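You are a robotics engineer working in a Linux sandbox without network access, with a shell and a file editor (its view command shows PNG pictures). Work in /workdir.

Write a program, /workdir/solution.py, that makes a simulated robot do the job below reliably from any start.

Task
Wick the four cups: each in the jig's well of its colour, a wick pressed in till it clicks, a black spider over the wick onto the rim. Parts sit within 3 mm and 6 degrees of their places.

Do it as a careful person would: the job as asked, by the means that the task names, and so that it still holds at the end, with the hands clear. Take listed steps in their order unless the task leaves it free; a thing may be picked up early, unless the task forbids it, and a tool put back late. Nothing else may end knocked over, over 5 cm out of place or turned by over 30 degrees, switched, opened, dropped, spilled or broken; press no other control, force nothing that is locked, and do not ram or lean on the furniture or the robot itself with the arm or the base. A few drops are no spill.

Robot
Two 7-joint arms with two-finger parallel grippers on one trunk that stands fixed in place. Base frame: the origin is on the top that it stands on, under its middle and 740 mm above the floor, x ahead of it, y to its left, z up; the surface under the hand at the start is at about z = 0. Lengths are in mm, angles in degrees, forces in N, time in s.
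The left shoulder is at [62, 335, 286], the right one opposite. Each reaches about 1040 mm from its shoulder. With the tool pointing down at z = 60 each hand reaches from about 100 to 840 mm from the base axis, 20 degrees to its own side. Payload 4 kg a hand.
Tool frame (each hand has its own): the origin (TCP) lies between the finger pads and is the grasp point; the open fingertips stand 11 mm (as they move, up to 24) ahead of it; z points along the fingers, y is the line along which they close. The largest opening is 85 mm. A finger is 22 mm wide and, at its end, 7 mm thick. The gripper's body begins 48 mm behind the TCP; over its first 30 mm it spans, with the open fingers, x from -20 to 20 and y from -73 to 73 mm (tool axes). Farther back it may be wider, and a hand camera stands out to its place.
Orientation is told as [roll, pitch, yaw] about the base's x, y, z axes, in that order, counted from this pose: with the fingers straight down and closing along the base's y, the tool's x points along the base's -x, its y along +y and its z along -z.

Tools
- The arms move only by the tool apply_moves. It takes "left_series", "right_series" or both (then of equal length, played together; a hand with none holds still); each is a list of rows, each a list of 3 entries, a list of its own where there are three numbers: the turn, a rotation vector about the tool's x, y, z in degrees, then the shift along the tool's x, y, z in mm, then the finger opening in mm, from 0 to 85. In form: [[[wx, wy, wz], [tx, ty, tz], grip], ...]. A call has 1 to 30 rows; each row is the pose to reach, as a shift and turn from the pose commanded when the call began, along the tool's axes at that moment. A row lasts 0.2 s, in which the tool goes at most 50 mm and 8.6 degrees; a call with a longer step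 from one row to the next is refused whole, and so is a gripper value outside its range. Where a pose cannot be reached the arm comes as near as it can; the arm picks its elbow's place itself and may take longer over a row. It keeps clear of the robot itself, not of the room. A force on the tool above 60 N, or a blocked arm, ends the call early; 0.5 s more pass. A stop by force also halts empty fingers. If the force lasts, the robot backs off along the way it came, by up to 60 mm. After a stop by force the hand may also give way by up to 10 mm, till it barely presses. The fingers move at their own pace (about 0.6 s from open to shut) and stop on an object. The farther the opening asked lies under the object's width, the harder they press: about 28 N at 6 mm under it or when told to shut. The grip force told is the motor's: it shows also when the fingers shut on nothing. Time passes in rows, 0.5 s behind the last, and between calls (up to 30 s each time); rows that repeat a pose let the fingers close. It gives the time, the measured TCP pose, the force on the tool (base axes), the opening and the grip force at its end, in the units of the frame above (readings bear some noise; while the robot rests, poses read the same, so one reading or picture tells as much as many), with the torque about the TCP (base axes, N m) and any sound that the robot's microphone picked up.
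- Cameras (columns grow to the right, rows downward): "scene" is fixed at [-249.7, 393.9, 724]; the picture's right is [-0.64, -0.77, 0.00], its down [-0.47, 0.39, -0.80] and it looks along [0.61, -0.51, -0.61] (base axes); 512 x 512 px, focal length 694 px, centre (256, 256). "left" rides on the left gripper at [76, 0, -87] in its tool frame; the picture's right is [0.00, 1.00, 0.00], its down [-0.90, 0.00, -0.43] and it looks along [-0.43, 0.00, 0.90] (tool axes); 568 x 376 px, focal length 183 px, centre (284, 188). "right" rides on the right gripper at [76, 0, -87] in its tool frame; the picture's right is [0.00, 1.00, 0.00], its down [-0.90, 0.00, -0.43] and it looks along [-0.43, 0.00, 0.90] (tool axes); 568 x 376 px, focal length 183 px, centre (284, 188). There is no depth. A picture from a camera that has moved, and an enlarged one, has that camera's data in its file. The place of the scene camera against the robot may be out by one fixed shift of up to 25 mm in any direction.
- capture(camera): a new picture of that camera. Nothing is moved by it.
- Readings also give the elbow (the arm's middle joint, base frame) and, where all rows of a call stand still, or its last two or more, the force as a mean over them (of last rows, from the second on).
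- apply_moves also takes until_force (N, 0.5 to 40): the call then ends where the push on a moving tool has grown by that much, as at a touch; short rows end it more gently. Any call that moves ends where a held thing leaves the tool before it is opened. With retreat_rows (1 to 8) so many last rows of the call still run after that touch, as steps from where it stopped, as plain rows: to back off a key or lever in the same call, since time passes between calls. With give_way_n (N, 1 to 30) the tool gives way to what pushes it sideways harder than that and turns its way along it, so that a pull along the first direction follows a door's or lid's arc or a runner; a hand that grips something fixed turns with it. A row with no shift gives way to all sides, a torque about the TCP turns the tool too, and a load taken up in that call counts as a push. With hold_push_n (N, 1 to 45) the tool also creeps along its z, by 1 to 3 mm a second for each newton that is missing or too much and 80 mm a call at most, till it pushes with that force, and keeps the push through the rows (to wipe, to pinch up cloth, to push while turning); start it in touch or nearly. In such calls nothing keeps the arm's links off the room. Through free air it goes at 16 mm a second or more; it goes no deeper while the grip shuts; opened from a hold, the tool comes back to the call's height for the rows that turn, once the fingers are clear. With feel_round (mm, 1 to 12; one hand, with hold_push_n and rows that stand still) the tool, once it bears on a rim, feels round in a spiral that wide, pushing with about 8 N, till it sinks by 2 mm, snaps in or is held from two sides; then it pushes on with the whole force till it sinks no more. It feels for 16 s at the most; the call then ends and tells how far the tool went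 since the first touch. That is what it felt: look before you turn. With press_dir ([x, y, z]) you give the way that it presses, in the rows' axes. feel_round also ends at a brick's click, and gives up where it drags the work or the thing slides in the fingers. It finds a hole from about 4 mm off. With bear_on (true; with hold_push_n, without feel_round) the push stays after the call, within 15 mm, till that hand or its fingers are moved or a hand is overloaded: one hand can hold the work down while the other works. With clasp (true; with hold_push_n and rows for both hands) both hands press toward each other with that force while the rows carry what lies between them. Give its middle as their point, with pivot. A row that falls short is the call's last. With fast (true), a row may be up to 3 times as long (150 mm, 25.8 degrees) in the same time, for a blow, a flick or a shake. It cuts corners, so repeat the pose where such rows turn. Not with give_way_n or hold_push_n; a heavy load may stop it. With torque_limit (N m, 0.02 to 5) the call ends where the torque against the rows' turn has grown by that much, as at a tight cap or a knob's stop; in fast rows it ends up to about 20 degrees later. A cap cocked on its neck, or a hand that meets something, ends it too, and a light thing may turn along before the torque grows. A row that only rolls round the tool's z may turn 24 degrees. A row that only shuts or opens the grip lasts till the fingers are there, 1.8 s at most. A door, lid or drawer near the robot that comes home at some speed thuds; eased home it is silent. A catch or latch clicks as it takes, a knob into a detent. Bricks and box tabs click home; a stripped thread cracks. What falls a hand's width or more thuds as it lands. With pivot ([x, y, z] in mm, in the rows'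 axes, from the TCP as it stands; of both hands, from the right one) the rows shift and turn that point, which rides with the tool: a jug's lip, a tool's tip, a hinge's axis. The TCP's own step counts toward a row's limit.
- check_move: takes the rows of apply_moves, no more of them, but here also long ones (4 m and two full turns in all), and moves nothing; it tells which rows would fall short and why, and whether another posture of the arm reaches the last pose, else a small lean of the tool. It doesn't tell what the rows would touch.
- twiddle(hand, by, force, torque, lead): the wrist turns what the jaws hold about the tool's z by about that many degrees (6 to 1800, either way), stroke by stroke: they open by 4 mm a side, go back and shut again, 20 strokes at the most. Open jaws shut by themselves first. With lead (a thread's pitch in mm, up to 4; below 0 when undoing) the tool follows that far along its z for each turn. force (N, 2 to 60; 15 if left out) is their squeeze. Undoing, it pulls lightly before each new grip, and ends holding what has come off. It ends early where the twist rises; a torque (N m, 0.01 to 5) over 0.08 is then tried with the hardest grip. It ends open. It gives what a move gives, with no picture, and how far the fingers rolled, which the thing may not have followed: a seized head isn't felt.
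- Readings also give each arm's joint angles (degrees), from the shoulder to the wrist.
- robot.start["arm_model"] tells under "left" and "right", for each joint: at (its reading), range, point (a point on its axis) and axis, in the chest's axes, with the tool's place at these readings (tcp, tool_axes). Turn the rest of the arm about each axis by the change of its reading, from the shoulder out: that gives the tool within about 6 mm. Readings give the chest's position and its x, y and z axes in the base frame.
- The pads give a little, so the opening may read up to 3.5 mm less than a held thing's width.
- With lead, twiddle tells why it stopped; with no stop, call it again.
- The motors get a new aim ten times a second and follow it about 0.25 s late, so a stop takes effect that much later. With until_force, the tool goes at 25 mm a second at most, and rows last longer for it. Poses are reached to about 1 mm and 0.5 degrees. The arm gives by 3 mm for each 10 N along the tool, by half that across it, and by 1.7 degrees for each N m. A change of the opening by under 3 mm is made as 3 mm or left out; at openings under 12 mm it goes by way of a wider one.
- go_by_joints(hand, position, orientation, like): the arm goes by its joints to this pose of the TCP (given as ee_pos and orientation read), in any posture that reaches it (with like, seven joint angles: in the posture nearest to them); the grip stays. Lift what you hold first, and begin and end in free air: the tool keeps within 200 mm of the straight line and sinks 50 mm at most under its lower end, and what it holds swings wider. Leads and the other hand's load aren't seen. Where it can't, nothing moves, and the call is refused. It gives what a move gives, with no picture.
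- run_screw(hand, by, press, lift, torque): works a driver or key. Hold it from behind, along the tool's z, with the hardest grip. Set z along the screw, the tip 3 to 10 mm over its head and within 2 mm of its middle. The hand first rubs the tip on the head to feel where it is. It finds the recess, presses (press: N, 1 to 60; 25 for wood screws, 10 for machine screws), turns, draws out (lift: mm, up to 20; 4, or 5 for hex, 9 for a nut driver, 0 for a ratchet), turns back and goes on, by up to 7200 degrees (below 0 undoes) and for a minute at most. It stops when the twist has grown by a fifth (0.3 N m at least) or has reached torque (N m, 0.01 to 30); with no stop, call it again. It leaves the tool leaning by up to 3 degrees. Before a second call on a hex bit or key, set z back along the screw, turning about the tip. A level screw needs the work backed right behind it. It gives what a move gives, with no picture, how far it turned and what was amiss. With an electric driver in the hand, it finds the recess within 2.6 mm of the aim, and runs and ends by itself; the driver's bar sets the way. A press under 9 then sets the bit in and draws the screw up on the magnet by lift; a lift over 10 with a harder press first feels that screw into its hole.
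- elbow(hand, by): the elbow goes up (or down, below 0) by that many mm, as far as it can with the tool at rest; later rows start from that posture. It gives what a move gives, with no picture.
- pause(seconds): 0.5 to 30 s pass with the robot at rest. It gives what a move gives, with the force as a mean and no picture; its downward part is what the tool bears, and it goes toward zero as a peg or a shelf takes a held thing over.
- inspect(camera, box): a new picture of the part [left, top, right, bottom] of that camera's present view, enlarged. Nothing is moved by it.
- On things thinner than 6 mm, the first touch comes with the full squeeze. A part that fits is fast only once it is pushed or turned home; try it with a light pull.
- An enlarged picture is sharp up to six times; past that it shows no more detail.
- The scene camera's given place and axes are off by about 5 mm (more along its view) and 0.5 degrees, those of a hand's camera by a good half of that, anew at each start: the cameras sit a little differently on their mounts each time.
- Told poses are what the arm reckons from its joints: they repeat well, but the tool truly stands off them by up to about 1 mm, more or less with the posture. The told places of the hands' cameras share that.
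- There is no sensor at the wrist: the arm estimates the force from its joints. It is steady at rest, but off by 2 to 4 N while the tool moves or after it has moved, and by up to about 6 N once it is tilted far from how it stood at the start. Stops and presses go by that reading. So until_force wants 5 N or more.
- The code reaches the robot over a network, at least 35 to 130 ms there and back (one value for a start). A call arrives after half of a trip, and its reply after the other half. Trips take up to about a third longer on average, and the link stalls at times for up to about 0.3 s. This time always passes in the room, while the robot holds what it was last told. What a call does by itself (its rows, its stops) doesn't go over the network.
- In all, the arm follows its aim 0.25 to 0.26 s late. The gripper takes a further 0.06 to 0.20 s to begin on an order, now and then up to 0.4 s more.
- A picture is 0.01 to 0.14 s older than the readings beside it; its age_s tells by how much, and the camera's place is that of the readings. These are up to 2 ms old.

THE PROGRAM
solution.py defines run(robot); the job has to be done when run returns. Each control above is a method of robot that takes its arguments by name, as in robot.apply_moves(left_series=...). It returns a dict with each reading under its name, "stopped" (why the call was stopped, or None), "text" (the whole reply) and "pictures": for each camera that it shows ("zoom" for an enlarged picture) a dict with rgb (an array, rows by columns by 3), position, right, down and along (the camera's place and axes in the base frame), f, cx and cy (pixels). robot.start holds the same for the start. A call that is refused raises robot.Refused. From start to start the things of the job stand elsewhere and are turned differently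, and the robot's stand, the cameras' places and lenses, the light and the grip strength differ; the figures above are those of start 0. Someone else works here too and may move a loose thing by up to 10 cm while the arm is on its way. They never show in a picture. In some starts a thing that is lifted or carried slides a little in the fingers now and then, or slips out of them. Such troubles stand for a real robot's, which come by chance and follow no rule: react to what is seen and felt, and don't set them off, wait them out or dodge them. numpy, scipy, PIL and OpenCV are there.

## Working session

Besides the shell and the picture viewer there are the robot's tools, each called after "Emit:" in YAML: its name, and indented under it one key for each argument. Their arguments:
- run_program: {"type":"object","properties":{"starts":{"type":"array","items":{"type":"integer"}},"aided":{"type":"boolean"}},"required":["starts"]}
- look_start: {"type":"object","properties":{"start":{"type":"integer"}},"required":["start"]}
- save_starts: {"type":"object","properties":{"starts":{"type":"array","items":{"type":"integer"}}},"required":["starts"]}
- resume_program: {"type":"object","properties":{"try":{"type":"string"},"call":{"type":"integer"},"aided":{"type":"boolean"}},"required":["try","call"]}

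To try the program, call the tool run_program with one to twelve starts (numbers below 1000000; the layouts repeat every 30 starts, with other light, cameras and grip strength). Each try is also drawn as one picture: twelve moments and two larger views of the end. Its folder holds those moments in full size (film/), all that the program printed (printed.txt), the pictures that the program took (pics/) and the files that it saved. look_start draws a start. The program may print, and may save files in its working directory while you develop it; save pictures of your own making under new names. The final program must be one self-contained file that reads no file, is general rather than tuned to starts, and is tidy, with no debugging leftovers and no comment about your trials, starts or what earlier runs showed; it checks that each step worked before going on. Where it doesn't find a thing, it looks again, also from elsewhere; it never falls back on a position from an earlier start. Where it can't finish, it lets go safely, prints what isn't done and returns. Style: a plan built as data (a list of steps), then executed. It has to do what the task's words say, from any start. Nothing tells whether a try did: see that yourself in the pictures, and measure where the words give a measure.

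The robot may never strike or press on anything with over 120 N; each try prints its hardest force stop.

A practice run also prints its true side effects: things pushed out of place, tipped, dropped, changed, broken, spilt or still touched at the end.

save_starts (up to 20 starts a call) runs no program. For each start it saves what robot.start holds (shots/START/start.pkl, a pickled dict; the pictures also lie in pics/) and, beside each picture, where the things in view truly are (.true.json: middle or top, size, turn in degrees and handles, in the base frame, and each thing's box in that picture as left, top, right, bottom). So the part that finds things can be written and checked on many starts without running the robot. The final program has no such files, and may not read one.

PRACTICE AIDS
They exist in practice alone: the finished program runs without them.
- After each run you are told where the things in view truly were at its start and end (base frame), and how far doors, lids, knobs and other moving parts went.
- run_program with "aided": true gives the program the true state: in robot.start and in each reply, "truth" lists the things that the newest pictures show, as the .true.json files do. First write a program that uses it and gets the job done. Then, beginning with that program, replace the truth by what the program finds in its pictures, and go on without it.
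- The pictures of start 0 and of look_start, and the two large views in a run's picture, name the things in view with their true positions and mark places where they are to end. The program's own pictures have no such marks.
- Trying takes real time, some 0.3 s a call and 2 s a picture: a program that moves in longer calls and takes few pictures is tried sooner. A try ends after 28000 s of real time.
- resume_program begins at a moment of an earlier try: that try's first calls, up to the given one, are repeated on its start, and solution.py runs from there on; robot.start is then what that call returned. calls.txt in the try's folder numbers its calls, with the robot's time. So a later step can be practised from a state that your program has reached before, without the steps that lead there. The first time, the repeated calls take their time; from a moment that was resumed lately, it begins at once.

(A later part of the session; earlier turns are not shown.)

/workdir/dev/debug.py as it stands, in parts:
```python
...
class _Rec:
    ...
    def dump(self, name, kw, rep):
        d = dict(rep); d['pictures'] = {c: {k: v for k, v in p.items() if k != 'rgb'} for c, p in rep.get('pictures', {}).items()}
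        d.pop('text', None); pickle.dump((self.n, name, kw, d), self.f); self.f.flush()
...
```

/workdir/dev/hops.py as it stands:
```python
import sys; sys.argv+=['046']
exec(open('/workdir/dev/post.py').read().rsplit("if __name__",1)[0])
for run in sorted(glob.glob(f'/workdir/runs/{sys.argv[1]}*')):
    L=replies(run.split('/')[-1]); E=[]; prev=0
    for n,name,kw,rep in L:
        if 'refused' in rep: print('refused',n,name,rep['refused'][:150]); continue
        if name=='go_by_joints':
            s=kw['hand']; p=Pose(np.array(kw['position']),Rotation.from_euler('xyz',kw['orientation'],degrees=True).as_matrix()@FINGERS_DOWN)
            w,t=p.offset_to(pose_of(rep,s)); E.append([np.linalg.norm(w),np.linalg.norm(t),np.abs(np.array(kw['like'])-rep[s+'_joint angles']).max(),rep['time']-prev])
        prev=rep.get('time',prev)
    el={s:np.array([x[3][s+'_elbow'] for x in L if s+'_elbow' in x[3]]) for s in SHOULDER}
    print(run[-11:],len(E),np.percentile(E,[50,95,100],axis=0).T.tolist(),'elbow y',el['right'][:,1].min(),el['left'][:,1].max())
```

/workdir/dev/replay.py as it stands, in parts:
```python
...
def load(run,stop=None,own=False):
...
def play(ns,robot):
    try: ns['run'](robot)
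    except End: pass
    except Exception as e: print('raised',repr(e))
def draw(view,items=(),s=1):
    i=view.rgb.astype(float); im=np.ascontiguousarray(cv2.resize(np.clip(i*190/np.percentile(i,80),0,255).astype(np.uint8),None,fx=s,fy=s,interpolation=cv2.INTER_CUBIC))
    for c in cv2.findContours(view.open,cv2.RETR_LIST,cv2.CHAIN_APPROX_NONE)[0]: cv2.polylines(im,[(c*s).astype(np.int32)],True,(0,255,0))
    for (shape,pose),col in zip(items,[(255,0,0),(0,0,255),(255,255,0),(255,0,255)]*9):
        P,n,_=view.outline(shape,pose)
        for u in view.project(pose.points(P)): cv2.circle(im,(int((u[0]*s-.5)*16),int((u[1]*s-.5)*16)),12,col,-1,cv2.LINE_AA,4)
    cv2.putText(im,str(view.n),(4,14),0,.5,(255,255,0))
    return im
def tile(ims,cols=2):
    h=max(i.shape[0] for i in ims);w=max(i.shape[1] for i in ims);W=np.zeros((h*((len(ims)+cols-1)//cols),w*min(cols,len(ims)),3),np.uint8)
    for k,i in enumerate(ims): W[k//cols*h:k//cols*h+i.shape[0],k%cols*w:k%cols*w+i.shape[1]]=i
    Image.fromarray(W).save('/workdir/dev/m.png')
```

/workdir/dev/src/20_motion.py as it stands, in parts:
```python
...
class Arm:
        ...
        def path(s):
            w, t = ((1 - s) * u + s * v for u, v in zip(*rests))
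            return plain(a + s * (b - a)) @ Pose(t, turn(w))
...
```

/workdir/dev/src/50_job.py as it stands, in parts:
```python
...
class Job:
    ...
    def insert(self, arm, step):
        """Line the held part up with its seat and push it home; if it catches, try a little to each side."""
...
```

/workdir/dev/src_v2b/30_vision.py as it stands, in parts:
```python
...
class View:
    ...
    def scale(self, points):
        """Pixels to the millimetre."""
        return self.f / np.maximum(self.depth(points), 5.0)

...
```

```bash
cd /workdir; grep -n "TESTDROP wick" runs/048_start25/dev.log | head -1; awk '/STOP stopped in row 3/{f=1} f' runs/048_start25/dev.log | cut -c1-260 | grep -v "aim_at\|lower\|^.*in hand" | head -120
```

```text
129: 888.1 p744 TESTDROP wick foot [ 238.8 -189.2  105.8]
 845.5 p706     STOP stopped in row 3 (right hand): the held thing left the tool; the commanded pose is now the [ 312.2 -266.9  129.3] 0.0
 855.3 p714 recover r[ 329.6 -419.8  330.3] w85.3 lost [('wick', array([ 310.9, -267.4,   85.8]))] 
 862.1 p722 scan [ 311. -267.] [ wick@[ 311.4 -267.5    8.1] yaw0 lean0.0 s0.91] 
 865.7 p727 scan [ 311. -268.] [ wick@[ 311.4 -267.5    8.2] yaw0 lean0.0 s0.91] 
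 865.7 p727 plan  wick@[ 311.4 -267.5    8.2] yaw0 lean0.0 s0.91 -> cost3 right open24 tcp@[ 1.3  0.4 89.3] to [ 184.3 -162.7   19. ] yaw45.0 lean0 polar[256.  56. 108.   4.   8.] from polar[303.  15.  97.  -0.   8.] roll0.00 
 873.0 p731 measure  wick@[ 310.9 -267.5    7.8] yaw-0 lean0.6 s0.91 
 878.6 p736 measure  wick@[ 310.7 -267.4    7.1] yaw-0 lean0.6 s0.91 
 884.3 p742 take r[ 312.7 -267.4   97.1] w2.9 
 888.1 p744     heard thud
 888.1 p744 TESTDROP wick foot [ 238.8 -189.2  105.8]
 899.3 p753 recover r[ 329.9 -420.5  330.5] w85.3 lost [('wick', array([ 217.2, -177. ,  151.7]))] 
 951.4 p782 search [ 217. -177.  152.] r150.0 [ wick@[ 247.8 -193.5    1.7] yaw165 lean0.2 s0.72,  wick@[167.8 -30.6  55.4] yaw54 lean7.7 s0.38,  wick@[191.5 -71.   16.1] yaw93 lean12.5 s0.36,  wick@[201.9 -81.7  12. ] yaw-82 lean13.0 s0.36] cpu6
1004.2 p820 search [ 248. -193.   48.] r45.0 [ wick@[ 247.8 -192.9    1.8] yaw3 lean0.1 s0.78] cpu6
1018.2 p828 scan [ 248. -193.] [ wick@[ 247.4 -193.4    0.6] yaw0 lean0.0 s0.90] 
1018.2 p828 plan  wick@[ 247.4 -193.4    0.6] yaw0 lean0.0 s0.90 -> cost3 right open24 tcp@[ 1.2  0.7 89.3] to [ 184.3 -162.7   19. ] yaw30.0 lean0 polar[256.  56. 108.   4.   8.] from polar[277.  36.  90.  -6.   8.] roll0.00 
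1026.0 p833 measure  wick@[ 247.3 -193.4    0.1] yaw-0 lean0.7 s0.90 
1034.0 p841 measure  wick@[ 247.1 -193.2   -0.4] yaw-0 lean0.8 s0.90 
1035.3 p842 take r[ 247.8 -192.8   89.4] w3.1 
1038.4 p844 TESTDROP wick foot [ 231.6 -183.6  105.8]
1049.9 p853 recover r[ 329.9 -420.6  329.8] w85.3 lost [('wick', array([ 216.3, -175.5,  151.8]))] 
1086.5 p880 search [ 216. -176.  152.] r150.0 [ wick@[ 241.5 -182.2   11. ] yaw-143 lean94.9 s0.69,  wick@[ 181.3 -107.1   42.6] yaw-119 lean17.3 s0.36,  wick@[193.7 -98.1  36.8] yaw-124 lean13.6 s0.33] cpu7
1124.3 p904 search [ 287. -183.    7.] r45.0 [ wick@[ 242.8 -182.1   10. ] yaw-110 lean94.8 s0.72] cpu8
1143.3 p917 scan [ 289. -183.] [ wick@[ 242.8 -182.1   10. ] yaw-110 lean94.8 s0.72] 
1143.3 p917 plan  wick@[ 242.8 -182.1   10. ] yaw-110 lean94.8 s0.72 -> cost212 left open24 tcp@[-16.5  -4.1  34.3] to [ 310.8 -125.8   12. ] yaw-29.6 lean95 polar[497. -59.  26. -42.  -0.] from polar[ 561.  -67.   24. -114.   -0.] roll0.00 cpu7
1170.9 p933 measure  wick@[ 243.2 -181.7   11.5] yaw-115 lean96.5 s0.72 
1176.5 p938 measure  wick@[ 243.2 -181.9   10.8] yaw-115 lean96.3 s0.72 
1179.7 p941 take l[ 279.  -182.7   24.1] w2.9 
1233.2 p979 search [320. -81.   7.] r150.0 [ wick@[ 319.7 -127.4   10.2] yaw-21 lean94.9 s0.72] cpu8
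1275.8 p1006 search [325. -82.   6.] r45.0 [ wick@[ 319.7 -127.6    9.9] yaw175 lean95.0 s0.74] cpu8
1287.4 p1011 scan [325. -82.] [ wick@[ 319.7 -127.6    9.9] yaw175 lean95.0 s0.74] 
1287.4 p1011 plan  wick@[ 319.7 -127.6    9.9] yaw175 lean95.0 s0.74 -> cost213 left open24 tcp@[-5.4 16.2 34.3] to [277.5  39.3  12. ] yaw115.4 lean95 polar[ 375.  -49.   26. -108.    0.] from polar[501. -59.  24. -38.   0.] roll0.00 cpu7
1315.7 p1027 measure  wick@[ 321.  -127.2    8.8] yaw175 lean95.0 s0.74 
1322.4 p1033 measure  wick@[ 320.9 -126.8    9.9] yaw176 lean95.8 s0.74 
1328.2 p1039 take l[324.5 -91.   24.2] w3.1 
1377.7 p1070 search [319.  58.   5.] r150.0 [ wick@[277.5  39.8  10.6] yaw-55 lean94.9 s0.70,  wick@[226.4 119.6  32.2] yaw0 lean90.0 s0.38,  wick@[163.6  99.9  46.6] yaw63 lean20.8 s0.36,  wick@[201.7  59.2  37.2] yaw-6 lean5.2 s0.33,  wick@[143.7  84.   32.4
1414.8 p1096 search [319.  58.   7.] r45.0 [ wick@[277.4  40.1   9.5] yaw118 lean95.2 s0.71] cpu7
1423.7 p1099 scan [319.  59.] [ wick@[277.4  40.1   9.5] yaw118 lean95.2 s0.71] 
1423.7 p1099 plan  wick@[277.4  40.1   9.5] yaw118 lean95.2 s0.71 -> cost215 left open24 tcp@[-11.6  13.4  34.1] to [314.5 -91.7  12. ] yaw178.3 lean95 polar[468. -57.  27. -39.  -0.] from polar[ 374.  -49.   24. -108.   -0.] roll0.00 cpu5
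1443.3 p1108 measure  wick@[277.9  39.4   7.4] yaw118 lean94.5 s0.71 
1453.2 p1117 measure  wick@[278.4  39.4   7.2] yaw118 lean94.6 s0.71 
1458.9 p1123 take l[310.8  53.3  25. ] w2.9 
1474.6 p1134 scan [319. -46.] [] 
1495.0 p1150 search [319. -46.   5.] r150.0 [ wick@[315.9 -91.4  10.1] yaw169 lean94.6 s0.71,  wick@[154.4 -90.6  24.3] yaw-106 lean47.4 s0.30] cpu9
1531.0 p1174 search [320. -46.   6.] r45.0 [ wick@[315.8 -91.6   9.7] yaw176 lean94.6 s0.69] cpu8
1557.2 p1193 scan [ 188. -336.] [ spider@[ 279.9 -418.     7. ] yaw0 lean0.0 s0.76,  spider@[ 188.2 -417.9    7.9] yaw0 lean0.0 s0.73,  spider@[ 297.9 -335.8    9.4] yaw29 lean0.0 s0.72,  spider@[ 188. -336.    8.] yaw0 lean0.0 s0.61] 
1557.2 p1193 is_home False the spider for the pink well  spider@[ 188. -336.    8.] yaw0 lean0.0 s0.61 seat [184.4  71.3  67. ] yaw-0.0 
1557.2 p1193 plan  spider@[ 188. -336.    8.] yaw0 lean0.0 s0.61 -> cost30 right open30 tcp@[ 8.1  0.  38.4] to [184.4  71.3  67. ] yaw-0.0 lean0 polar[480.  58. 105. -58.  24.] from polar[260.  -0.  46.   0.  24.] roll0.00 
1564.1 p1199 measure  spider@[ 187.7 -335.8    7.6] yaw0 lean0.2 s0.61 
1572.3 p1207 measure  spider@[ 188.5 -335.7    8.2] yaw0 lean0.1 s0.61 
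1573.4 p1208 take r[ 196.6 -336.1   46.1] w16.1 
1594.7 p1224 is_home True the spider for the pink well  spider@[183.7  70.9  67. ] yaw-0 lean0.3 s0.77 seat [184.4  71.3  67. ] yaw-0.0 
1609.5 p1239 scan [ 298. -336.] [ spider@[ 280.4 -417.8    8.2] yaw0 lean0.0 s0.81,  spider@[ 188.4 -418.1    8.1] yaw0 lean0.0 s0.72,  spider@[ 298.2 -336.1    9.1] yaw29 lean0.0 s0.69] 
1609.5 p1239 is_home False the spider for the teal well  spider@[ 298.2 -336.1    9.1] yaw29 lean0.0 s0.69 seat [184.4  -6.7  67. ] yaw-0.0 
1609.5 p1239 plan  spider@[ 298.2 -336.1    9.1] yaw29 lean0.0 s0.69 -> cost8 right open30 tcp@[ 2.  -2.  37.3] to [184.4  -6.7  67. ] yaw120.0 lean0 polar[396.  70. 104.   5.   8.] from polar[281.  -3.  46. -13.   8.] roll0.00 
1617.2 p1245 measure  spider@[ 298.5 -335.7    8.2] yaw29 lean0.1 s0.69 
1622.8 p1250 measure  spider@[ 298.6 -336.     7.7] yaw29 lean0.3 s0.69 
1624.1 p1251 take r[ 301.  -336.6   45.9] w15.6 
1643.8 p1266 is_home True the spider for the teal well  spider@[182.9  -7.1  66.4] yaw1 lean0.2 s0.82 seat [184.4  -6.7  67. ] yaw-0.0 
1660.7 p1280 scan [ 188. -418.] [ spider@[ 280.2 -417.7    8.6] yaw0 lean0.0 s0.68,  spider@[ 188.5 -418.     9.4] yaw0 lean0.0 s0.64] 
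1660.7 p1280 is_home False the spider for the orange well  spider@[ 188.5 -418.     9.4] yaw0 lean0.0 s0.64 seat [184.3 -84.7  67. ] yaw-0.0 
1660.7 p1280 plan  spider@[ 188.5 -418.     9.4] yaw0 lean0.0 s0.64 -> cost17 right open30 tcp@[ 5.9 -3.4 38.3] to [184.3 -84.7  67. ] yaw120.0 lean0 polar[383.  71. 105.  19.  20.] from polar[264. -32.  48.   2.  20.] roll0.00 
1667.8 p1286 measure  spider@[ 188.2 -417.7    7.9] yaw0 lean0.3 s0.64 
1675.8 p1294 measure  spider@[ 188.3 -417.8    7.5] yaw0 lean0.4 s0.64 
1676.9 p1295 take r[ 194. -422.   46.] w15.1 
1680.9 p1297 TESTDROP spider foot [ 249.9 -351.    30.4]
1690.0 p1305 recover r[ 329.9 -420.4  330.3] w84.8 lost [('spider', array([ 257.9, -331.9,   42.5]))] 
1697.1 p1313 scan [ 258. -332.] [ spider@[ 280.2 -417.6    8.2] yaw0 lean0.0 s0.78,  spider@[ 243.7 -363.5    8.5] yaw28 lean0.0 s0.63] 
1702.9 p1320 scan [ 244. -363.] [ spider@[ 279.8 -417.8    8.5] yaw-0 lean0.0 s0.75,  spider@[ 243.4 -363.6    9.3] yaw28 lean0.0 s0.66] 
1702.9 p1320 is_home False the spider for the orange well  spider@[ 243.4 -363.6    9.3] yaw28 lean0.0 s0.66 seat [184.3 -84.7  67. ] yaw-0.0 
1702.9 p1320 plan  spider@[ 243.4 -363.6    9.3] yaw28 lean0.0 s0.66 -> cost13 right open30 tcp@[ 3.9 -3.9 38.1] to [184.3 -84.7  67. ] yaw120.0 lean0 polar[368.  67. 105.   8.  16.] from polar[274. -12.  47.  -5.  16.] roll0.00 
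1710.0 p1326 measure  spider@[ 243.8 -363.6    8.2] yaw28 lean0.3 s0.66 
1715.6 p1331 measure  spider@[ 244.1 -363.6    7.7] yaw28 lean0.2 s0.66 
1716.9 p1332 take r[ 249.3 -364.9   46.5] w16.1 
1738.2 p1350 is_home True the spider for the orange well  spider@[183.7 -86.2  66.5] yaw-0 lean0.1 s0.86 seat [184.3 -84.7  67. ] yaw-0.0 
1757.6 p1362 is_home True the spider for the pink well  spider@[184.2  71.4  68.8] yaw-1 lean0.7 s0.68 seat [184.4  71.3  67. ] yaw-0.0 
1772.1 p1372 is_home True the cup for the purple well purple cup@[ 183.1 -162.9   14.6] yaw-0 lean0.2 s0.81 seat [ 184.3 -162.7   14. ] yaw-0.0 
1774.6 p1375 is_home True the spider for the orange well  spider@[184.  -85.6  67.7] yaw-0 lean1.6 s0.74 seat [184.3 -84.7  67. ] yaw-0.0 
1777.2 p1378 is_home True the spider for the teal well  spider@[183.2  -6.8  67.3] yaw1 lean2.1 s0.77 seat [184.4  -6.7  67. ] yaw-0.0 
1805.5 p1401 calibrate True [-0.1  1.8 -1. ] jig [175.3 -47.2   0. ] yaw-90.0 ['pink', 'teal', 'orange', 'purple'] 
1805.5 p1401 survey leaflet [433.1 -52.9   0. ] yaw-1.1 boards [array([ 240.6, -351.9]), array([240.8, 234.7])] cpu4
1855.2 p1434 calibrate True [-3.4  0.1  2.5] jig [175.7 -45.8   0. ] yaw-90.1 ['pink', 'teal', 'orange', 'purple'] 
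1855.2 p1434 survey leaflet [433.1 -52.9   0. ] yaw-1.1 boards [array([ 240.6, -351.9]), array([240.8, 234.7])] cpu5
1864.5 p1439 scan [320. -46.] [ wick@[315.8 -91.6   9.7] yaw176 lean94.6 s0.69] 
1864.5 p1439 plan  wick@[315.8 -91.6   9.7] yaw176 lean94.6 s0.69 -> cost195 right open24 tcp@[-7.3 16.9 32. ] to [455.  196.4   0. ] yaw60.0 lean0 polar[577.  78.  32. -84. -55.] from polar[550.  60.  25.  25.  40.] roll0.00 cpu7
1892.5 p1454 measure  wick@[315.4 -93.    8.9] yaw176 lean94.8 s0.69 
1900.7 p1461 measure  wick@[315.  -94.    9.1] yaw176 lean94.8 s0.69 
1906.4 p1467 take r[318.8 -59.7  25.6] w3.1 
1920.6 p1476   ! the wick does not sit in the fingers as it should
1945.7 p1492 recover r[ 329.5 -419.8  330. ] w85.3 lost [('wick', array([455.1, 197. ,  46.3]))] 
1953.2 p1500 scan [455. 197.] [ wick@[453.3 197.9   0.1] yaw0 lean0.0 s0.84] 
1956.8 p1505 scan [453. 198.] [ wick@[453.6 197.8   0.1] yaw0 lean0.0 s0.84] 
1956.8 p1505 plan  wick@[453.6 197.8   0.1] yaw0 lean0.0 s0.84 -> cost3 left open24 tcp@[ 0.  0. 88.] to [ 183.6 -162.8   19. ] yaw14.9 lean0 polar[512. -76. 107.   1.  -0.] from polar[415. -19.  88. -71.  -0.] roll0.00 cpu2
1970.7 p1513 measure  wick@[454.2 198.5   0. ] yaw0 lean0.7 s0.84 
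1978.9 p1521 measure  wick@[454.2 198.7  -0.4] yaw0 lean0.8 s0.84 
1982.0 p1524 take l[454.3 198.6  87.3] w2.9 
2000.3 p1535     heard snap
2001.4 p1536 press True F[ 0.7  0.7 -0.2] foot [ 184.  -162.5   20.5] 
2024.2 p1555 scan [ 280. -418.] [ spider@[ 280.  -417.7    9.5] yaw-0 lean0.0 s0.61] 
2024.2 p1555 is_home False the spider for the purple well  spider@[ 280.  -417.7    9.5] yaw-0 lean0.0 s0.61 seat [ 183.6 -162.8   67. ] yaw-0.1 
2024.2 p1555 plan  spider@[ 280.  -417.7    9.5] yaw-0 lean0.0 s0.61 -> cost8 right open30 tcp@[ 2.  -2.  37.3] to [ 183.6 -162.8   67. ] yaw119.9 lean0 polar[254.  58. 104.  17.   8.] from polar[276. -25.  47. -20.   8.] roll0.00 
2031.3 p1561 measure  spider@[ 280.5 -418.     8.5] yaw0 lean0.2 s0.61 
2036.7 p1566   ! measure the spider is no longer where it was
2036.7 p1566   ! take the spider is no longer where it was
2044.4 p1572 recover r[ 330.4 -419.8  330.3] w84.8 lost [('spider', array([ 280. , -417.7,   22. ]))] 
2049.9 p1578 scan [ 280. -418.] [ spider@[ 280.9 -334.1    8.6] yaw114 lean0.0 s0.64] 
2054.6 p1583 scan [ 281. -334.] [ spider@[ 280.8 -334.     9.3] yaw113 lean0.0 s0.61] 
2054.6 p1583 is_home False the spider for the purple well  spider@[ 280.8 -334.     9.3] yaw113 lean0.0 s0.61 seat [ 183.6 -162.8   67. ] yaw-0.1 
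2054.6 p1583 plan  spider@[ 280.8 -334.     9.3] yaw113 lean0.0 s0.61 -> cost10 right open30 tcp@[-0.7 -2.7 37.3] to [ 183.6 -162.8   67. ] yaw119.9 lean0 polar[248.  48. 104. -33.   8.] from polar[264.   2.  47.   7.   8.] roll0.00 
2061.9 p1589 measure  spider@[ 280.5 -334.2    7.8] yaw113 lean0.2 s0.61 
2069.9 p1597 measure  spider@[ 280.8 -334.1    7.4] yaw113 lean0.3 s0.61 
2071.0 p1598 take r[ 283.4 -333.3   45.5] w15.6 
2090.1 p1616 is_home True the spider for the purple well  spider@[ 184.1 -162.7   67.2] yaw-1 lean0.8 s0.79 seat [ 183.6 -162.8   67. ] yaw-0.1 
2105.8 p1627 is_home True the spider for the pink well  spider@[184.1  71.8  68.7] yaw-1 lean0.7 s0.68 seat [183.9  71.2  67. ] yaw-0.1 
2119.3 p1637 is_home True the spider for the purple well  spider@[ 183.7 -162.7   67.2] yaw-1 lean1.0 s0.70 seat [ 183.6 -162.8   67. ] yaw-0.1 
2121.8 p1640 is_home True the spider for the orange well  spider@[184.  -85.7  67.9] yaw-0 lean0.9 s0.78 seat [183.7 -84.8  67. ] yaw-0.1 
2124.4 p1643 is_home True the spider for the teal well  spider@[183.1  -6.7  67.6] yaw0 lean2.7 s0.76 seat [183.8  -6.8  67. ] yaw-0.1 
2135.7 p1650 recover r[ 329.9 -420.2  330. ] w85.3 lost [] 
2135.7 p1650 END cpu 229
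```

View /workdir/runs/048_start25/film.png

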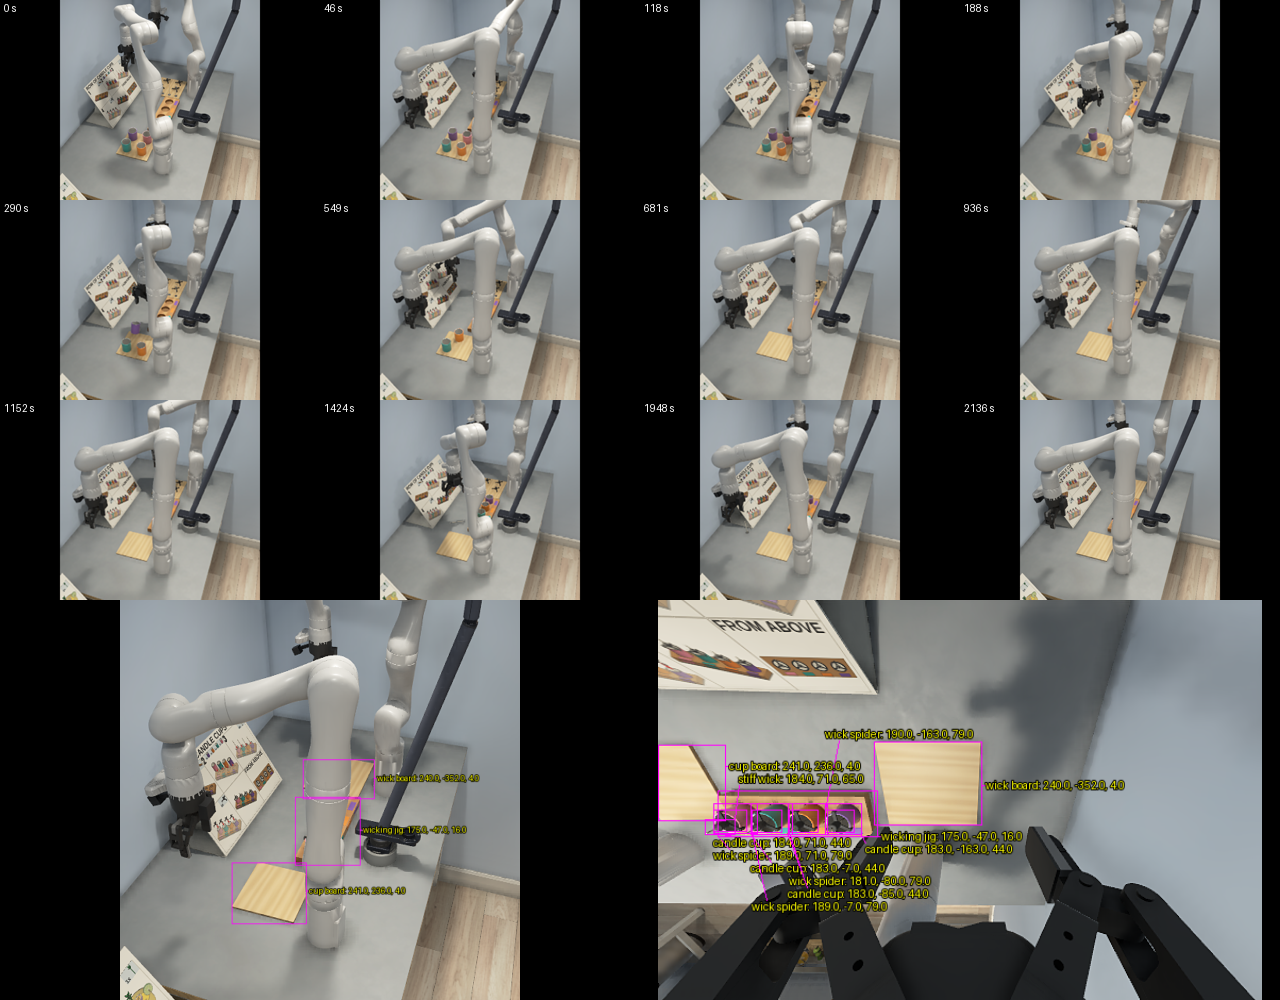

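```bash
cd /workdir; for r in runs/048*; do echo $r snaps $(grep -c "heard snap" $r/dev.log) $(grep -c "press True" $r/dev.log) short $(grep -c SHORT $r/dev.log); done; python3 dev/hops.py 048 | cut -c1-20,200-; grep -h "lean[5-9][0-9]\.\|lean1[0-9][0-9]" runs/048*/dev.log | grep " plan " | cut -c1-250; grep -B6 -A3 "does not sit" runs/048_start11/dev.log runs/048_start16/dev.log -h | cut -c1-220
```

```text
runs/048_start11 snaps 4 4 short 0
runs/048_start13 snaps 4 4 short 0
runs/048_start16 snaps 4 4 short 0
runs/048_start18 snaps 4 4 short 0
runs/048_start2 snaps 4 4 short 0
runs/048_start22 snaps 4 4 short 0
runs/048_start24 snaps 4 4 short 0
runs/048_start25 snaps 4 4 short 0
runs/048_start28 snaps 4 4 short 0
runs/048_start29 snaps 4 4 short 0
runs/048_start4 snaps 4 4 short 0
runs/048_start7 snaps 4 4 short 0
refused 846 go_by_jo
048_start11 455 [[0.9999966, 3.2000000000000157, 11.5]] elbow y -538.8 460.0
048_start13 230 [[0.6], [1.5999999999999375, 2.7000000000000455, 9.299999999999955]] elbow y -441.0 355.0
048_start16 343 [[0.2], [1.6000000000000227, 2.8999999999999964, 8.100000000000136]] elbow y -398.9 471.0
048_start18 262 [[0.[1.5999999999999375, 2.795000000000001, 16.2]] elbow y -562.0 349.0
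/048_start2 279 [[0., [1.5, 3.110000000000017, 9.299999999999955]] elbow y -362.9 433.9
048_start22 395 [[0.0000000000365, 10.400000000000091]] elbow y -402.1 406.7
048_start24 163 [[0., 5.600000000000001]] elbow y -506.1 351.9
048_start25 617 [[0.999909, 2.7999999999999545, 10.099999999999909]] elbow y -529.0 379.8
048_start28 307 [[0.06], [1.5, 2.899999999999963, 9.700000000000045]] elbow y -495.1 388.1
048_start29 195 [[0.9999999999974, 6.599999999999966]] elbow y -426.1 353.1
/048_start4 184 [[0.], [1.5, 2.199999999999992, 3.5]] elbow y -359.1 403.1
/048_start7 263 [[0.0000004, 2.7000000000000455, 9.700000000000045]] elbow y -418.0 356.0
 644.1 p552 plan  wick@[ 356.3 -167.8    9.3] yaw150 lean95.1 s0.67 -> cost315 left open13 tcp@[-17.4  12.1  33.8] to [ 154.6 -140.9   12. ] yaw-170.0 lean95 polar[467. -68.  29. -17.  -0.] from polar[648. -54.  27. -72.  -0.] roll0.26 
 774.0 p638 plan  wick@[ 154.3 -141.4    8.4] yaw174 lean94.9 s0.73 -> cost224 left open24 tcp@[17.1  7.4 34.2] to [385.8  44.4  12. ] yaw-146.1 lean95 polar[399. -42.  28.  -3.   0.] from polar[450. -79.  24.  -6.   0.] roll0.00 
 910.1 p730 plan  wick@[387.1  46.5   9.9] yaw-128 lean94.9 s0.70 -> cost203 right open13 tcp@[-17.2   8.   34.5] to [251.7 111.2   0. ] yaw-140.0 lean0 polar[639.  52.  34. -37.  39.] from polar[ 642.   76.   25. -121.  -56.] roll0.26 cpu9
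 700.2 p578 plan  wick@[211.8 -33.9  40.9] yaw-123 lean110.6 s0.64 -> cost210 right open24 tcp@[ 10.3 -10.3  63.9] to [216.6 193.2  35.7] yaw-163.2 lean111 polar[488.  72.  27.  16.   0.] from polar[313.  53.  32.  75.   0.] roll0.00 cpu8
 874.1 p692 plan  wick@[215.1 196.1  10.1] yaw-127 lean95.7 s0.70 -> cost206 right open24 tcp@[17.3 -1.2 33.8] to [297.7 228.4  12.7] yaw-107.0 lean96 polar[584.  65.  27.  43.  -0.] from polar[519.  73.  24.  15.  -0.] roll0.00 cpu3
1095.8 p849 plan  wick@[300.6 229.1   9.8] yaw-164 lean94.9 s0.68 -> cost180 right open24 tcp@[ -1.3 -21.9  64.6] to [408.9 -23.1   0. ] yaw40.0 lean0 polar[529.   8.  65. -61.  63.] from polar[459.  48.  26.  58. -32.] roll-0.00 cpu4
1143.3 p917 plan  wick@[ 242.8 -182.1   10. ] yaw-110 lean94.8 s0.72 -> cost212 left open24 tcp@[-16.5  -4.1  34.3] to [ 310.8 -125.8   12. ] yaw-29.6 lean95 polar[497. -59.  26. -42.  -0.] from polar[ 561.  -67.   24. -114.   -0.] roll0.00 cpu7
1287.4 p1011 plan  wick@[ 319.7 -127.6    9.9] yaw175 lean95.0 s0.74 -> cost213 left open24 tcp@[-5.4 16.2 34.3] to [277.5  39.3  12. ] yaw115.4 lean95 polar[ 375.  -49.   26. -108.    0.] from polar[501. -59.  24. -38.   0.] roll0.00 cpu7
1423.7 p1099 plan  wick@[277.4  40.1   9.5] yaw118 lean95.2 s0.71 -> cost215 left open24 tcp@[-11.6  13.4  34.1] to [314.5 -91.7  12. ] yaw178.3 lean95 polar[468. -57.  27. -39.  -0.] from polar[ 374.  -49.   24. -108.   -0.] roll0.00 cpu5
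1864.5 p1439 plan  wick@[315.8 -91.6   9.7] yaw176 lean94.6 s0.69 -> cost195 right open24 tcp@[-7.3 16.9 32. ] to [455.  196.4   0. ] yaw60.0 lean0 polar[577.  78.  32. -84. -55.] from polar[550.  60.  25.  25.  40.] roll0.00 cpu7
 896.8 p723 search [354.  78.   6.] r45.0 [ wick@[387.1  46.5   9.9] yaw-128 lean94.9 s0.70] cpu8
 910.1 p730 scan [354.  78.] [ wick@[387.1  46.5   9.9] yaw-128 lean94.9 s0.70] 
 910.1 p730 plan  wick@[387.1  46.5   9.9] yaw-128 lean94.9 s0.70 -> cost203 right open13 tcp@[-17.2   8.   34.5] to [251.7 111.2   0. ] yaw-140.0 lean0 polar[639.  52.  34. -37.  39.] from polar[ 642.   76.   25. -121. 
 945.5 p749 measure  wick@[388.4  45.6  10.7] yaw-129 lean94.7 s0.70 
 952.9 p756 measure  wick@[388.4  45.4  10.1] yaw-129 lean94.2 s0.70 
 958.2 p762 take r[365.2  74.   25.7] w2.8 
 968.7 p770   ! the wick does not sit in the fingers as it should
 974.2 p774 lower above -0.8 F[ 1.9 -1.2  7.1] 
 991.8 p788 recover r[ 329.8 -419.6  330.3] w84.9 lost [('wick', array([251.7, 111.1,  45.2]))] 
1026.7 p812 search [252. 111.  45.] r150.0 [ wick@[329.3  -2.9  32.3] yaw51 lean90.4 s0.40,  wick@[184.9  -1.2  35. ] yaw-73 lean16.5 s0.32,  wick@[179.6  88.4  85.8] yaw124 lean132.6 s0.31] cpu8
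--
 215.9 p181 scan [178. 298.] [orange cup@[174.1 424.4   8.2] yaw0 lean0.0 s0.71, purple cup@[270.7 345.5   7.9] yaw0 lean0.0 s0.70, teal cup@[261.7 433.5   7.7] yaw0 lean0.0 s0.66, pink cup@[177.8 297.7   8.1] yaw0 lean0
 215.9 p181 is_home False the cup for the pink well pink cup@[177.8 297.7   8.1] yaw0 lean0.0 s0.49 seat [ 92.1 106.4  14. ] yaw90.3 
 215.9 p181 plan pink cup@[177.8 297.7   8.1] yaw0 lean0.0 s0.49 -> cost18 left open66 tcp@[ 5.  -1.4 57.8] to [ 92.1 106.4  14. ] yaw-14.7 lean0 polar[343. -62.  72.  32.  28.] from polar[272. -16.  66.   1.  28.] roll0
 223.1 p187 measure pink cup@[177.4 297.5   7.7] yaw-0 lean0.3 s0.49 
 228.9 p192 measure pink cup@[177.2 296.8   7.5] yaw0 lean0.4 s0.49 
 230.8 p193 take l[182.3 296.5  65.6] w52.1 
 239.5 p201   ! the cup does not sit in the fingers as it should
 247.1 p204 lower above -0.5 F[ 0.2  0.6 -0.6] 
 258.4 p212 recover l[330.2 420.5 330.1] w85.0 lost [('cup', array([184.8, 209.7,  29.5]))] 
 280.2 p230 search [185. 210.  29.] r150.0 [pink cup@[185.3 210.6   1.1] yaw-27 lean1.0 s0.43, teal cup@[ -4.5 109.8  64.8] yaw137 lean134.2 s0.43] cpu6
```

```bash
cd /workdir; cat > /tmp/v1.py <<'EOF'
import sys; sys.path.insert(0,'/workdir/dev')
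from replay import *
run,stop=sys.argv[1],int(sys.argv[2]); ns,r=load(run,stop=stop,own=True); play(ns,r)
J=ns['JOB']; V=ns['VIEWS']; print(sorted(V))
keep=dict(views={k:V[k] for k in sorted(V)[-8:]})
a=J.busy
ims=[draw(V[k],[(a.load.kind.shape,a.load.pose)] if a.holds else []) for k in sorted(V)[-3:]]
tile(ims,3); os.rename('/workdir/dev/m.png',f'/tmp/m_{run}.png')
if a.holds:
    for k in sorted(V)[-3:]:
        s=ns['fit'](a.load.kind.shape,a.load.pose,[V[k]],ns['freedom'](2,2,3,2,2)); print(k,s.support,s.seen, ns['fit'](ns['WICK_DISC'],s.pose,[V[k]],ns['freedom'](.3,.3)).support)
EOF
(python3 /tmp/v1.py 048_start16 201; python3 /tmp/v1.py 048_start11 770) 2>&1 | tail; python3 -c "
from PIL import Image
a=[Image.open(f'/tmp/m_048_start{k}.png') for k in (16,11)]
W=Image.new('RGB',(max(i.width for i in a),sum(i.height for i in a)));y=0
for i in a: W.paste(i,(0,y)); y+=i.height
W.save('/workdir/dev/m.png'); print(W.size)"
```

```text
197 0.6963337589743954 0.755868544600939 0.06768929438533793
199 0.7015870139433189 0.7605633802816901 0.0722276353927635
201 0.7269630198287927 0.7511737089201878 0.0640843286261984
With the wick for the orange well: the right hand: test drop.
With the wick for the pink well: the right hand: test drop.
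With the wick for the pink well: the wick does not sit in the fingers as it should.
[597, 602, 607, 612, 619, 627, 632, 638, 655, 664, 682, 687, 693, 697, 702, 709, 715, 723, 728, 730, 749, 756, 766, 768, 770]
766 0.8928706870669445 0.13709677419354838 0.8612051648574378
768 0.8978040088554615 0.13709677419354838 0.8605983002024592
770 0.8930140861543512 0.12903225806451613 0.8796493117511318
(1704, 752)
```

View /workdir/dev/m.png

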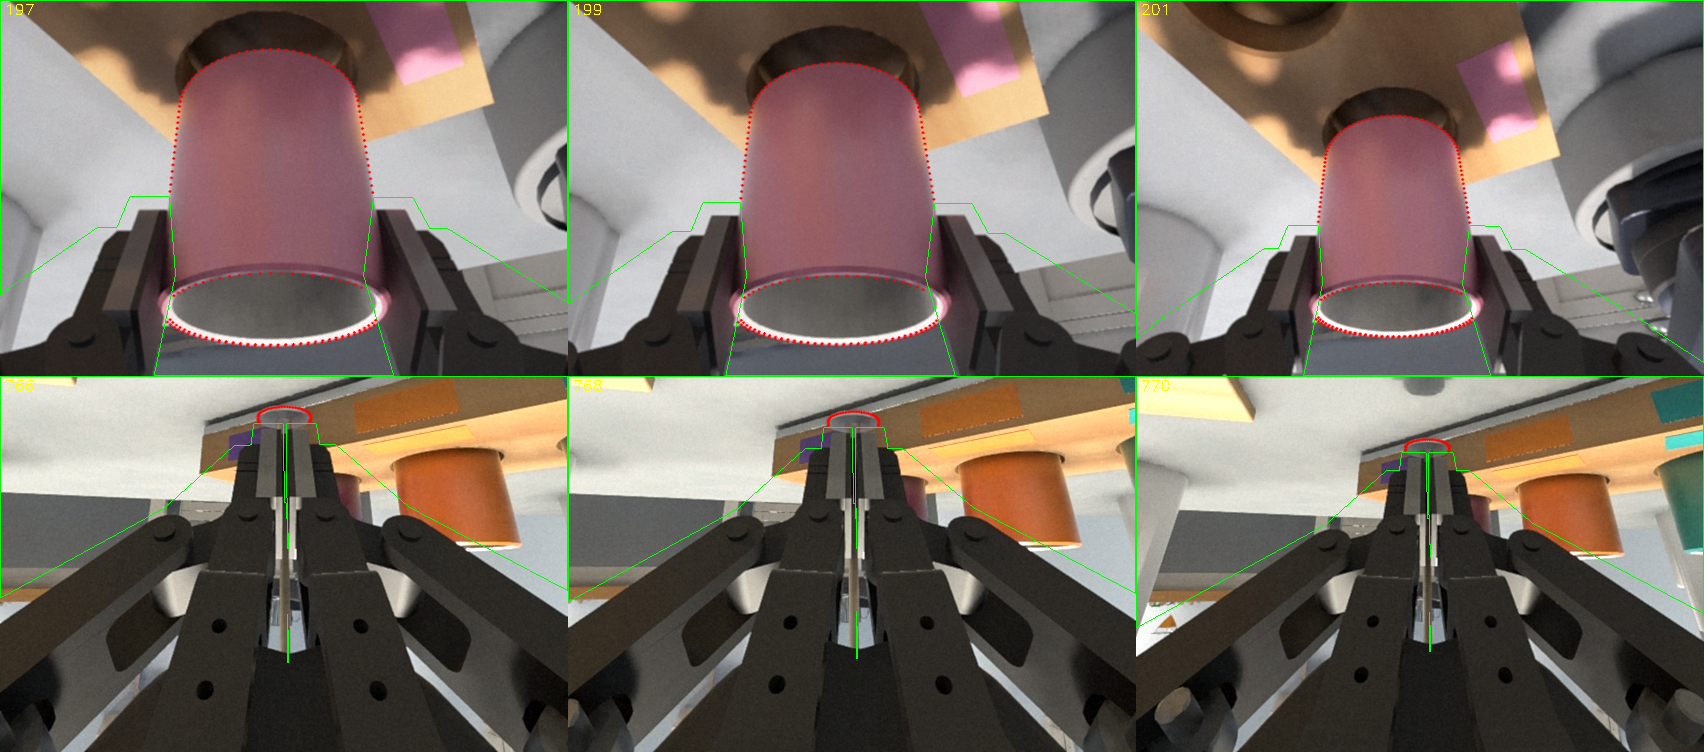

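```bash
cd /workdir; cat > /tmp/v2.py <<'EOF'
import sys; sys.path.insert(0,'/workdir/dev')
from replay import *
ns,r=load('048_start16',stop=192,own=True); play(ns,r)
V=ns['VIEWS']; print(sorted(V)); P=ns['upright'](177.4,297.3,8)
ks=[k for k in sorted(V) if k>170]
ims=[]
for k in ks:
    s=ns['fit'](ns['CUP'].shape,P,[V[k]],ns['freedom'](2,2,1)); 
    if s.seen>0.5 and V[k].scale(P.p)>1.5: print(k,s.support,s.seen,ns['hue_step'](V[k],s.pose,ns['ring'](25.0,59.7),ns['lathe']((20.,60.),(14.,60.)))); ims.append(draw(V[k],[(ns['CUP'].shape,s.pose)]))
tile(ims[-3:],3)
EOF
python3 /tmp/v2.py; grep -n "pink" runs/048_start16/dev.log | cut -c1-200 | head -30
```

```text
With the cup for the pink well: the left hand: test drop.
[110, 112, 114, 116, 118, 121, 123, 125, 127, 129, 135, 143, 160, 162, 164, 166, 168, 170, 173, 175, 177, 179, 181, 187, 192]
181 0.39687900289088845 0.9018691588785047 [ 0.1 -0. ]
187 0.578803439608917 1.0 [ 0.2 -0. ]
192 0.6667771866764974 0.9953051643192489 [ 0.1 -0. ]
1:  65.2 p044 calibrate True [-2.5 -1.7  0.4] jig [207.9  98.1   0. ] yaw0.1 ['pink', 'teal', 'orange', 'purple'] 
6: 137.8 p104 calibrate True [-4.8 -2.5  0.9] jig [209.1  98.9   0. ] yaw0.3 ['pink', 'teal', 'orange', 'purple'] 
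8: 154.2 p118 scan [222. 383.] [orange cup@[174.8 424.    8.1] yaw0 lean0.0 s0.71, teal cup@[262.3 432.9   7.6] yaw0 lean0.0 s0.65, purple cup@[271.1 345.8   8.3] yaw0 lean0.0 s0.60, pink cup@[183.7 3
9: 162.9 p129 scan [184. 337.] [purple cup@[270.5 345.8   8.2] yaw0 lean0.0 s0.76, orange cup@[173.8 424.4   8. ] yaw0 lean0.0 s0.72, teal cup@[261.4 433.2   7.4] yaw0 lean0.0 s0.63, pink cup@[183.1 3
10: 162.9 p129 is_home False the cup for the pink well pink cup@[183.1 337.    8.4] yaw0 lean0.0 s0.48 seat [ 92.1 106.4  14. ] yaw90.3 
11: 162.9 p129 plan pink cup@[183.1 337.    8.4] yaw0 lean0.0 s0.48 -> cost19 left open66 tcp@[ 5.  -1.4 57.8] to [ 92.1 106.4  14. ] yaw-14.7 lean0 polar[343. -62.  72.  32.  28.] from polar[269.  -8
12: 170.5 p135 measure pink cup@[183.4 336.7   7.7] yaw-0 lean0.3 s0.48 
13: 179.1 p143 measure pink cup@[182.8 336.4   7.5] yaw0 lean0.2 s0.48 
17: 207.4 p170 scan [189. 288.] [purple cup@[270.8 345.7   8.4] yaw0 lean0.0 s0.74, teal cup@[261.9 433.5   8. ] yaw0 lean0.0 s0.70, orange cup@[174.  424.8   7.5] yaw0 lean0.0 s0.67, pink cup@[177.8 
18: 215.9 p181 scan [178. 298.] [orange cup@[174.1 424.4   8.2] yaw0 lean0.0 s0.71, purple cup@[270.7 345.5   7.9] yaw0 lean0.0 s0.70, teal cup@[261.7 433.5   7.7] yaw0 lean0.0 s0.66, pink cup@[177.8 
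19: 215.9 p181 is_home False the cup for the pink well pink cup@[177.8 297.7   8.1] yaw0 lean0.0 s0.49 seat [ 92.1 106.4  14. ] yaw90.3 
20: 215.9 p181 plan pink cup@[177.8 297.7   8.1] yaw0 lean0.0 s0.49 -> cost18 left open66 tcp@[ 5.  -1.4 57.8] to [ 92.1 106.4  14. ] yaw-14.7 lean0 polar[343. -62.  72.  32.  28.] from polar[272. -16
21: 223.1 p187 measure pink cup@[177.4 297.5   7.7] yaw-0 lean0.3 s0.49 
22: 228.9 p192 measure pink cup@[177.2 296.8   7.5] yaw0 lean0.4 s0.49 
27: 280.2 p230 search [185. 210.  29.] r150.0 [pink cup@[185.3 210.6   1.1] yaw-27 lean1.0 s0.43, teal cup@[ -4.5 109.8  64.8] yaw137 lean134.2 s0.43] cpu6
28: 315.6 p249 search [185. 210.  31.] r45.0 [pink cup@[185.7 209.9  -0.4] yaw-175 lean0.6 s0.50, orange cup@[197.1 122.1  73.8] yaw168 lean122.0 s0.39] cpu5
29: 327.5 p258 scan [185. 210.] [purple cup@[270.9 345.5   8.1] yaw0 lean0.0 s0.69, pink cup@[185.5 209.8   0.6] yaw0 lean0.0 s0.61, teal cup@[261.7 433.5   7.7] yaw0 lean0.0 s0.66, orange cup@[174.1 
30: 327.5 p258 is_home False the cup for the pink well pink cup@[185.5 209.8   0.6] yaw0 lean0.0 s0.61 seat [ 92.1 106.4  14. ] yaw90.3 
31: 327.5 p258 plan pink cup@[185.5 209.8   0.6] yaw0 lean0.0 s0.61 -> cost8 left open66 tcp@[ 2.2 -2.2 57.3] to [ 92.1 106.4  14. ] yaw-14.7 lean0 polar[314. -76.  71.  17.  16.] from polar[264. -45.
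32: 334.9 p264 measure pink cup@[184.8 209.7  -0.8] yaw-0 lean0.3 s0.61 
33: 340.9 p269 measure pink cup@[184.7 209.4  -0.8] yaw-0 lean0.1 s0.61 
38: 359.6 p286 is_home True the cup for the pink well pink cup@[ 91.6 106.4  13.5] yaw90 lean0.9 s0.61 seat [ 91.7 106.9  14. ] yaw90.3 
146:1044.9 p829 is_home False the spider for the pink well  spider@[ 187.5 -186.9    8.5] yaw0 lean0.0 s0.78 seat [ 91.7 106.2  67. ] yaw90.3 
155:1104.9 p881 is_home False the spider for the pink well  spider@[ 186.8 -148.6    9.8] yaw10 lean0.0 s0.76 seat [ 91.7 106.2  67. ] yaw90.3 
165:1254.8 p974 is_home False the spider for the pink well  spider@[ 181.8 -103.2    3.7] yaw30 lean10.2 s0.73 seat [ 91.7 106.2  67. ] yaw90.3 
174:1292.7 p1006 is_home True the spider for the pink well  spider@[ 90.4 104.8  66.4] yaw90 lean0.1 s0.71 seat [ 91.7 106.2  67. ] yaw90.3 
208:1483.3 p1161 is_home True the spider for the pink well  spider@[ 92.2 105.6  66.9] yaw90 lean1.2 s0.73 seat [ 91.7 106.2  67. ] yaw90.3 
```

View /workdir/dev/m.png

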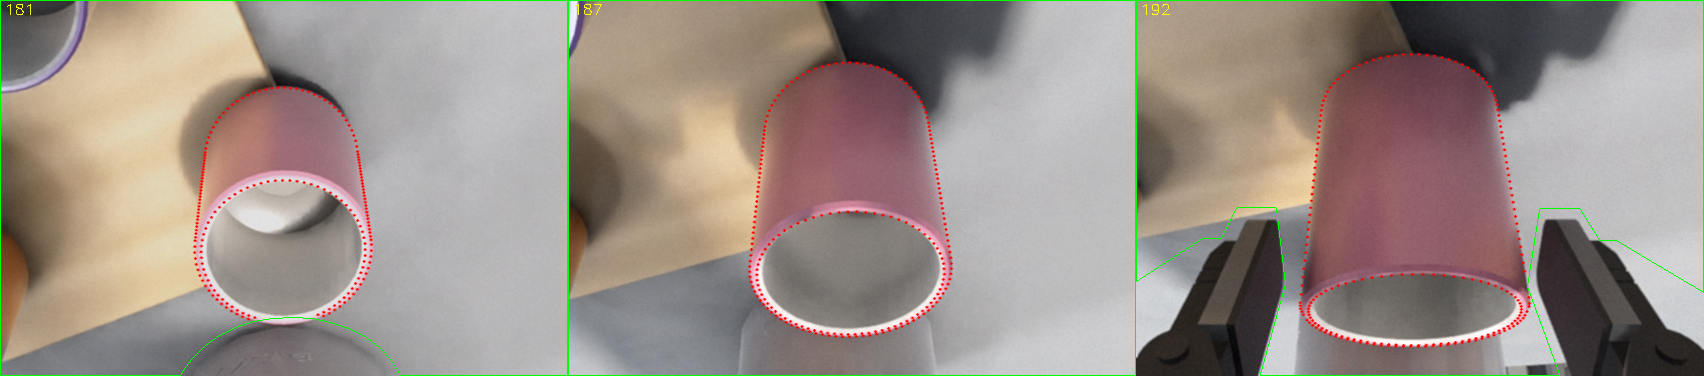

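```bash
cd /workdir; cat > dev/sup.py <<'EOF'
import re,glob,sys,collections,numpy as np
S=collections.defaultdict(list)
for f in sorted(sum((glob.glob(f'/workdir/runs/{p}*/dev.log') for p in sys.argv[1:]),[])):
    m=collections.defaultdict(list)
    for l in open(f):
        w=l.split()
        if len(w)>2 and w[2] in('scan','is_home'):
            if w[2]=='is_home' and w[3]!='True': continue
            for c,k,s in re.findall(r'(\w*) (cup|wick|spider)@\[[^\]]*\] yaw\S+ lean\S+ s([\d.]+)',l): m[w[2],k,c if k=='cup' else ''].append(float(s))
    for k,v in m.items(): S[k].append((min(v),f.split('/')[-2][-7:].lstrip('_star')))
for k,v in sorted(S.items()): print(k,len(v),'med',np.median([x[0] for x in v]),sorted(v)[:6])
EOF
python3 dev/sup.py 013 014 036 042 046 048
```

```text
('is_home', 'cup', 'orange') 24 med 0.75 [(0.65, '16'), (0.66, '24'), (0.67, '42'), (0.67, '50'), (0.71, '11'), (0.71, '57')]
('is_home', 'cup', 'pink') 24 med 0.71 [(0.54, '16'), (0.61, '16'), (0.67, '46'), (0.69, '105'), (0.69, '4'), (0.69, '42')]
('is_home', 'cup', 'purple') 24 med 0.775 [(0.67, '16'), (0.68, '16'), (0.73, '18'), (0.73, '57'), (0.74, '11'), (0.75, '24')]
('is_home', 'cup', 'teal') 24 med 0.76 [(0.67, '25'), (0.67, '32'), (0.68, '16'), (0.69, '16'), (0.69, '50'), (0.72, '2')]
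('is_home', 'spider', '') 24 med 0.655 [(0.55, '13'), (0.59, '22'), (0.62, '11'), (0.62, '24'), (0.63, '2'), (0.64, '4')]
('scan', 'cup', 'orange') 36 med 0.69 [(0.56, '16'), (0.59, '16'), (0.59, '20'), (0.59, '42'), (0.6, '0'), (0.62, '9')]
('scan', 'cup', 'pink') 36 med 0.535 [(0.46, '16'), (0.46, '3'), (0.46, '57'), (0.47, '42'), (0.48, '16'), (0.48, '2')]
('scan', 'cup', 'purple') 36 med 0.72 [(0.48, '0'), (0.49, '25'), (0.58, '3'), (0.59, '16'), (0.6, '16'), (0.65, '5')]
('scan', 'cup', 'teal') 36 med 0.68 [(0.49, '16'), (0.55, '42'), (0.56, '16'), (0.56, '3'), (0.56, '57'), (0.58, '25')]
('scan', 'spider', '') 36 med 0.595 [(0.51, '28'), (0.52, '11'), (0.53, '2'), (0.53, '4'), (0.53, '8'), (0.54, '11')]
('scan', 'wick', '') 36 med 0.795 [(0.61, '29'), (0.64, '22'), (0.65, '13'), (0.67, '11'), (0.69, '25'), (0.75, '2')]
```

```bash
cd /workdir; cat > dev/scanstat.py <<'EOF'
import sys,inspect; sys.path.insert(0,'/workdir/dev')
from replay import *
out=[]
for run in sys.argv[2:]:
    ns,r=load(run,own=True); rec=ns['recognise']
    def hook(kind,views,guess,leeway,frame=None,strictness=1.0):
        res=rec(kind,views,guess,leeway,frame,strictness); who=sys._getframe(1).f_code.co_name
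        if who in('scan','measure','aim_at','verify'):
            w=res or rec(kind,views,guess,leeway,frame,0.3); s=ns['fit'](kind.shape,guess,views,leeway,frame)
            out.append((run,ns['_T']['n'],who,kind.name,s.support,s.seen,bool(res),w and (w.colour or w.support),s.pose.p))
        return res
    ns['recognise']=hook; so=sys.stdout; sys.stdout=open('/dev/null','w'); play(ns,r); sys.stdout=so
    print(run,r.n,len(r.log),flush=True)
    pickle.dump(out,open(sys.argv[1],'wb'))
EOF
export OMP_NUM_THREADS=1; (python3 dev/scanstat.py /tmp/ss1.pkl 046_start2 046_start16 048_start4 048_start7 048_start13 048_start24 048_start29 > /tmp/ss1.log 2>&1 &) ; timeout 570 python3 dev/scanstat.py /tmp/ss2.pkl 048_start18 048_start28 048_start22 048_start11 048_start25; cat /tmp/ss1.log
```

```text
048_start18 998 999
048_start28 1091 1092
048_start22 1255 1256
046_start2 705 706
046_start16 698 699
048_start4 825 826
048_start7 966 967
048_start13 895 896
048_start24 737 738
```

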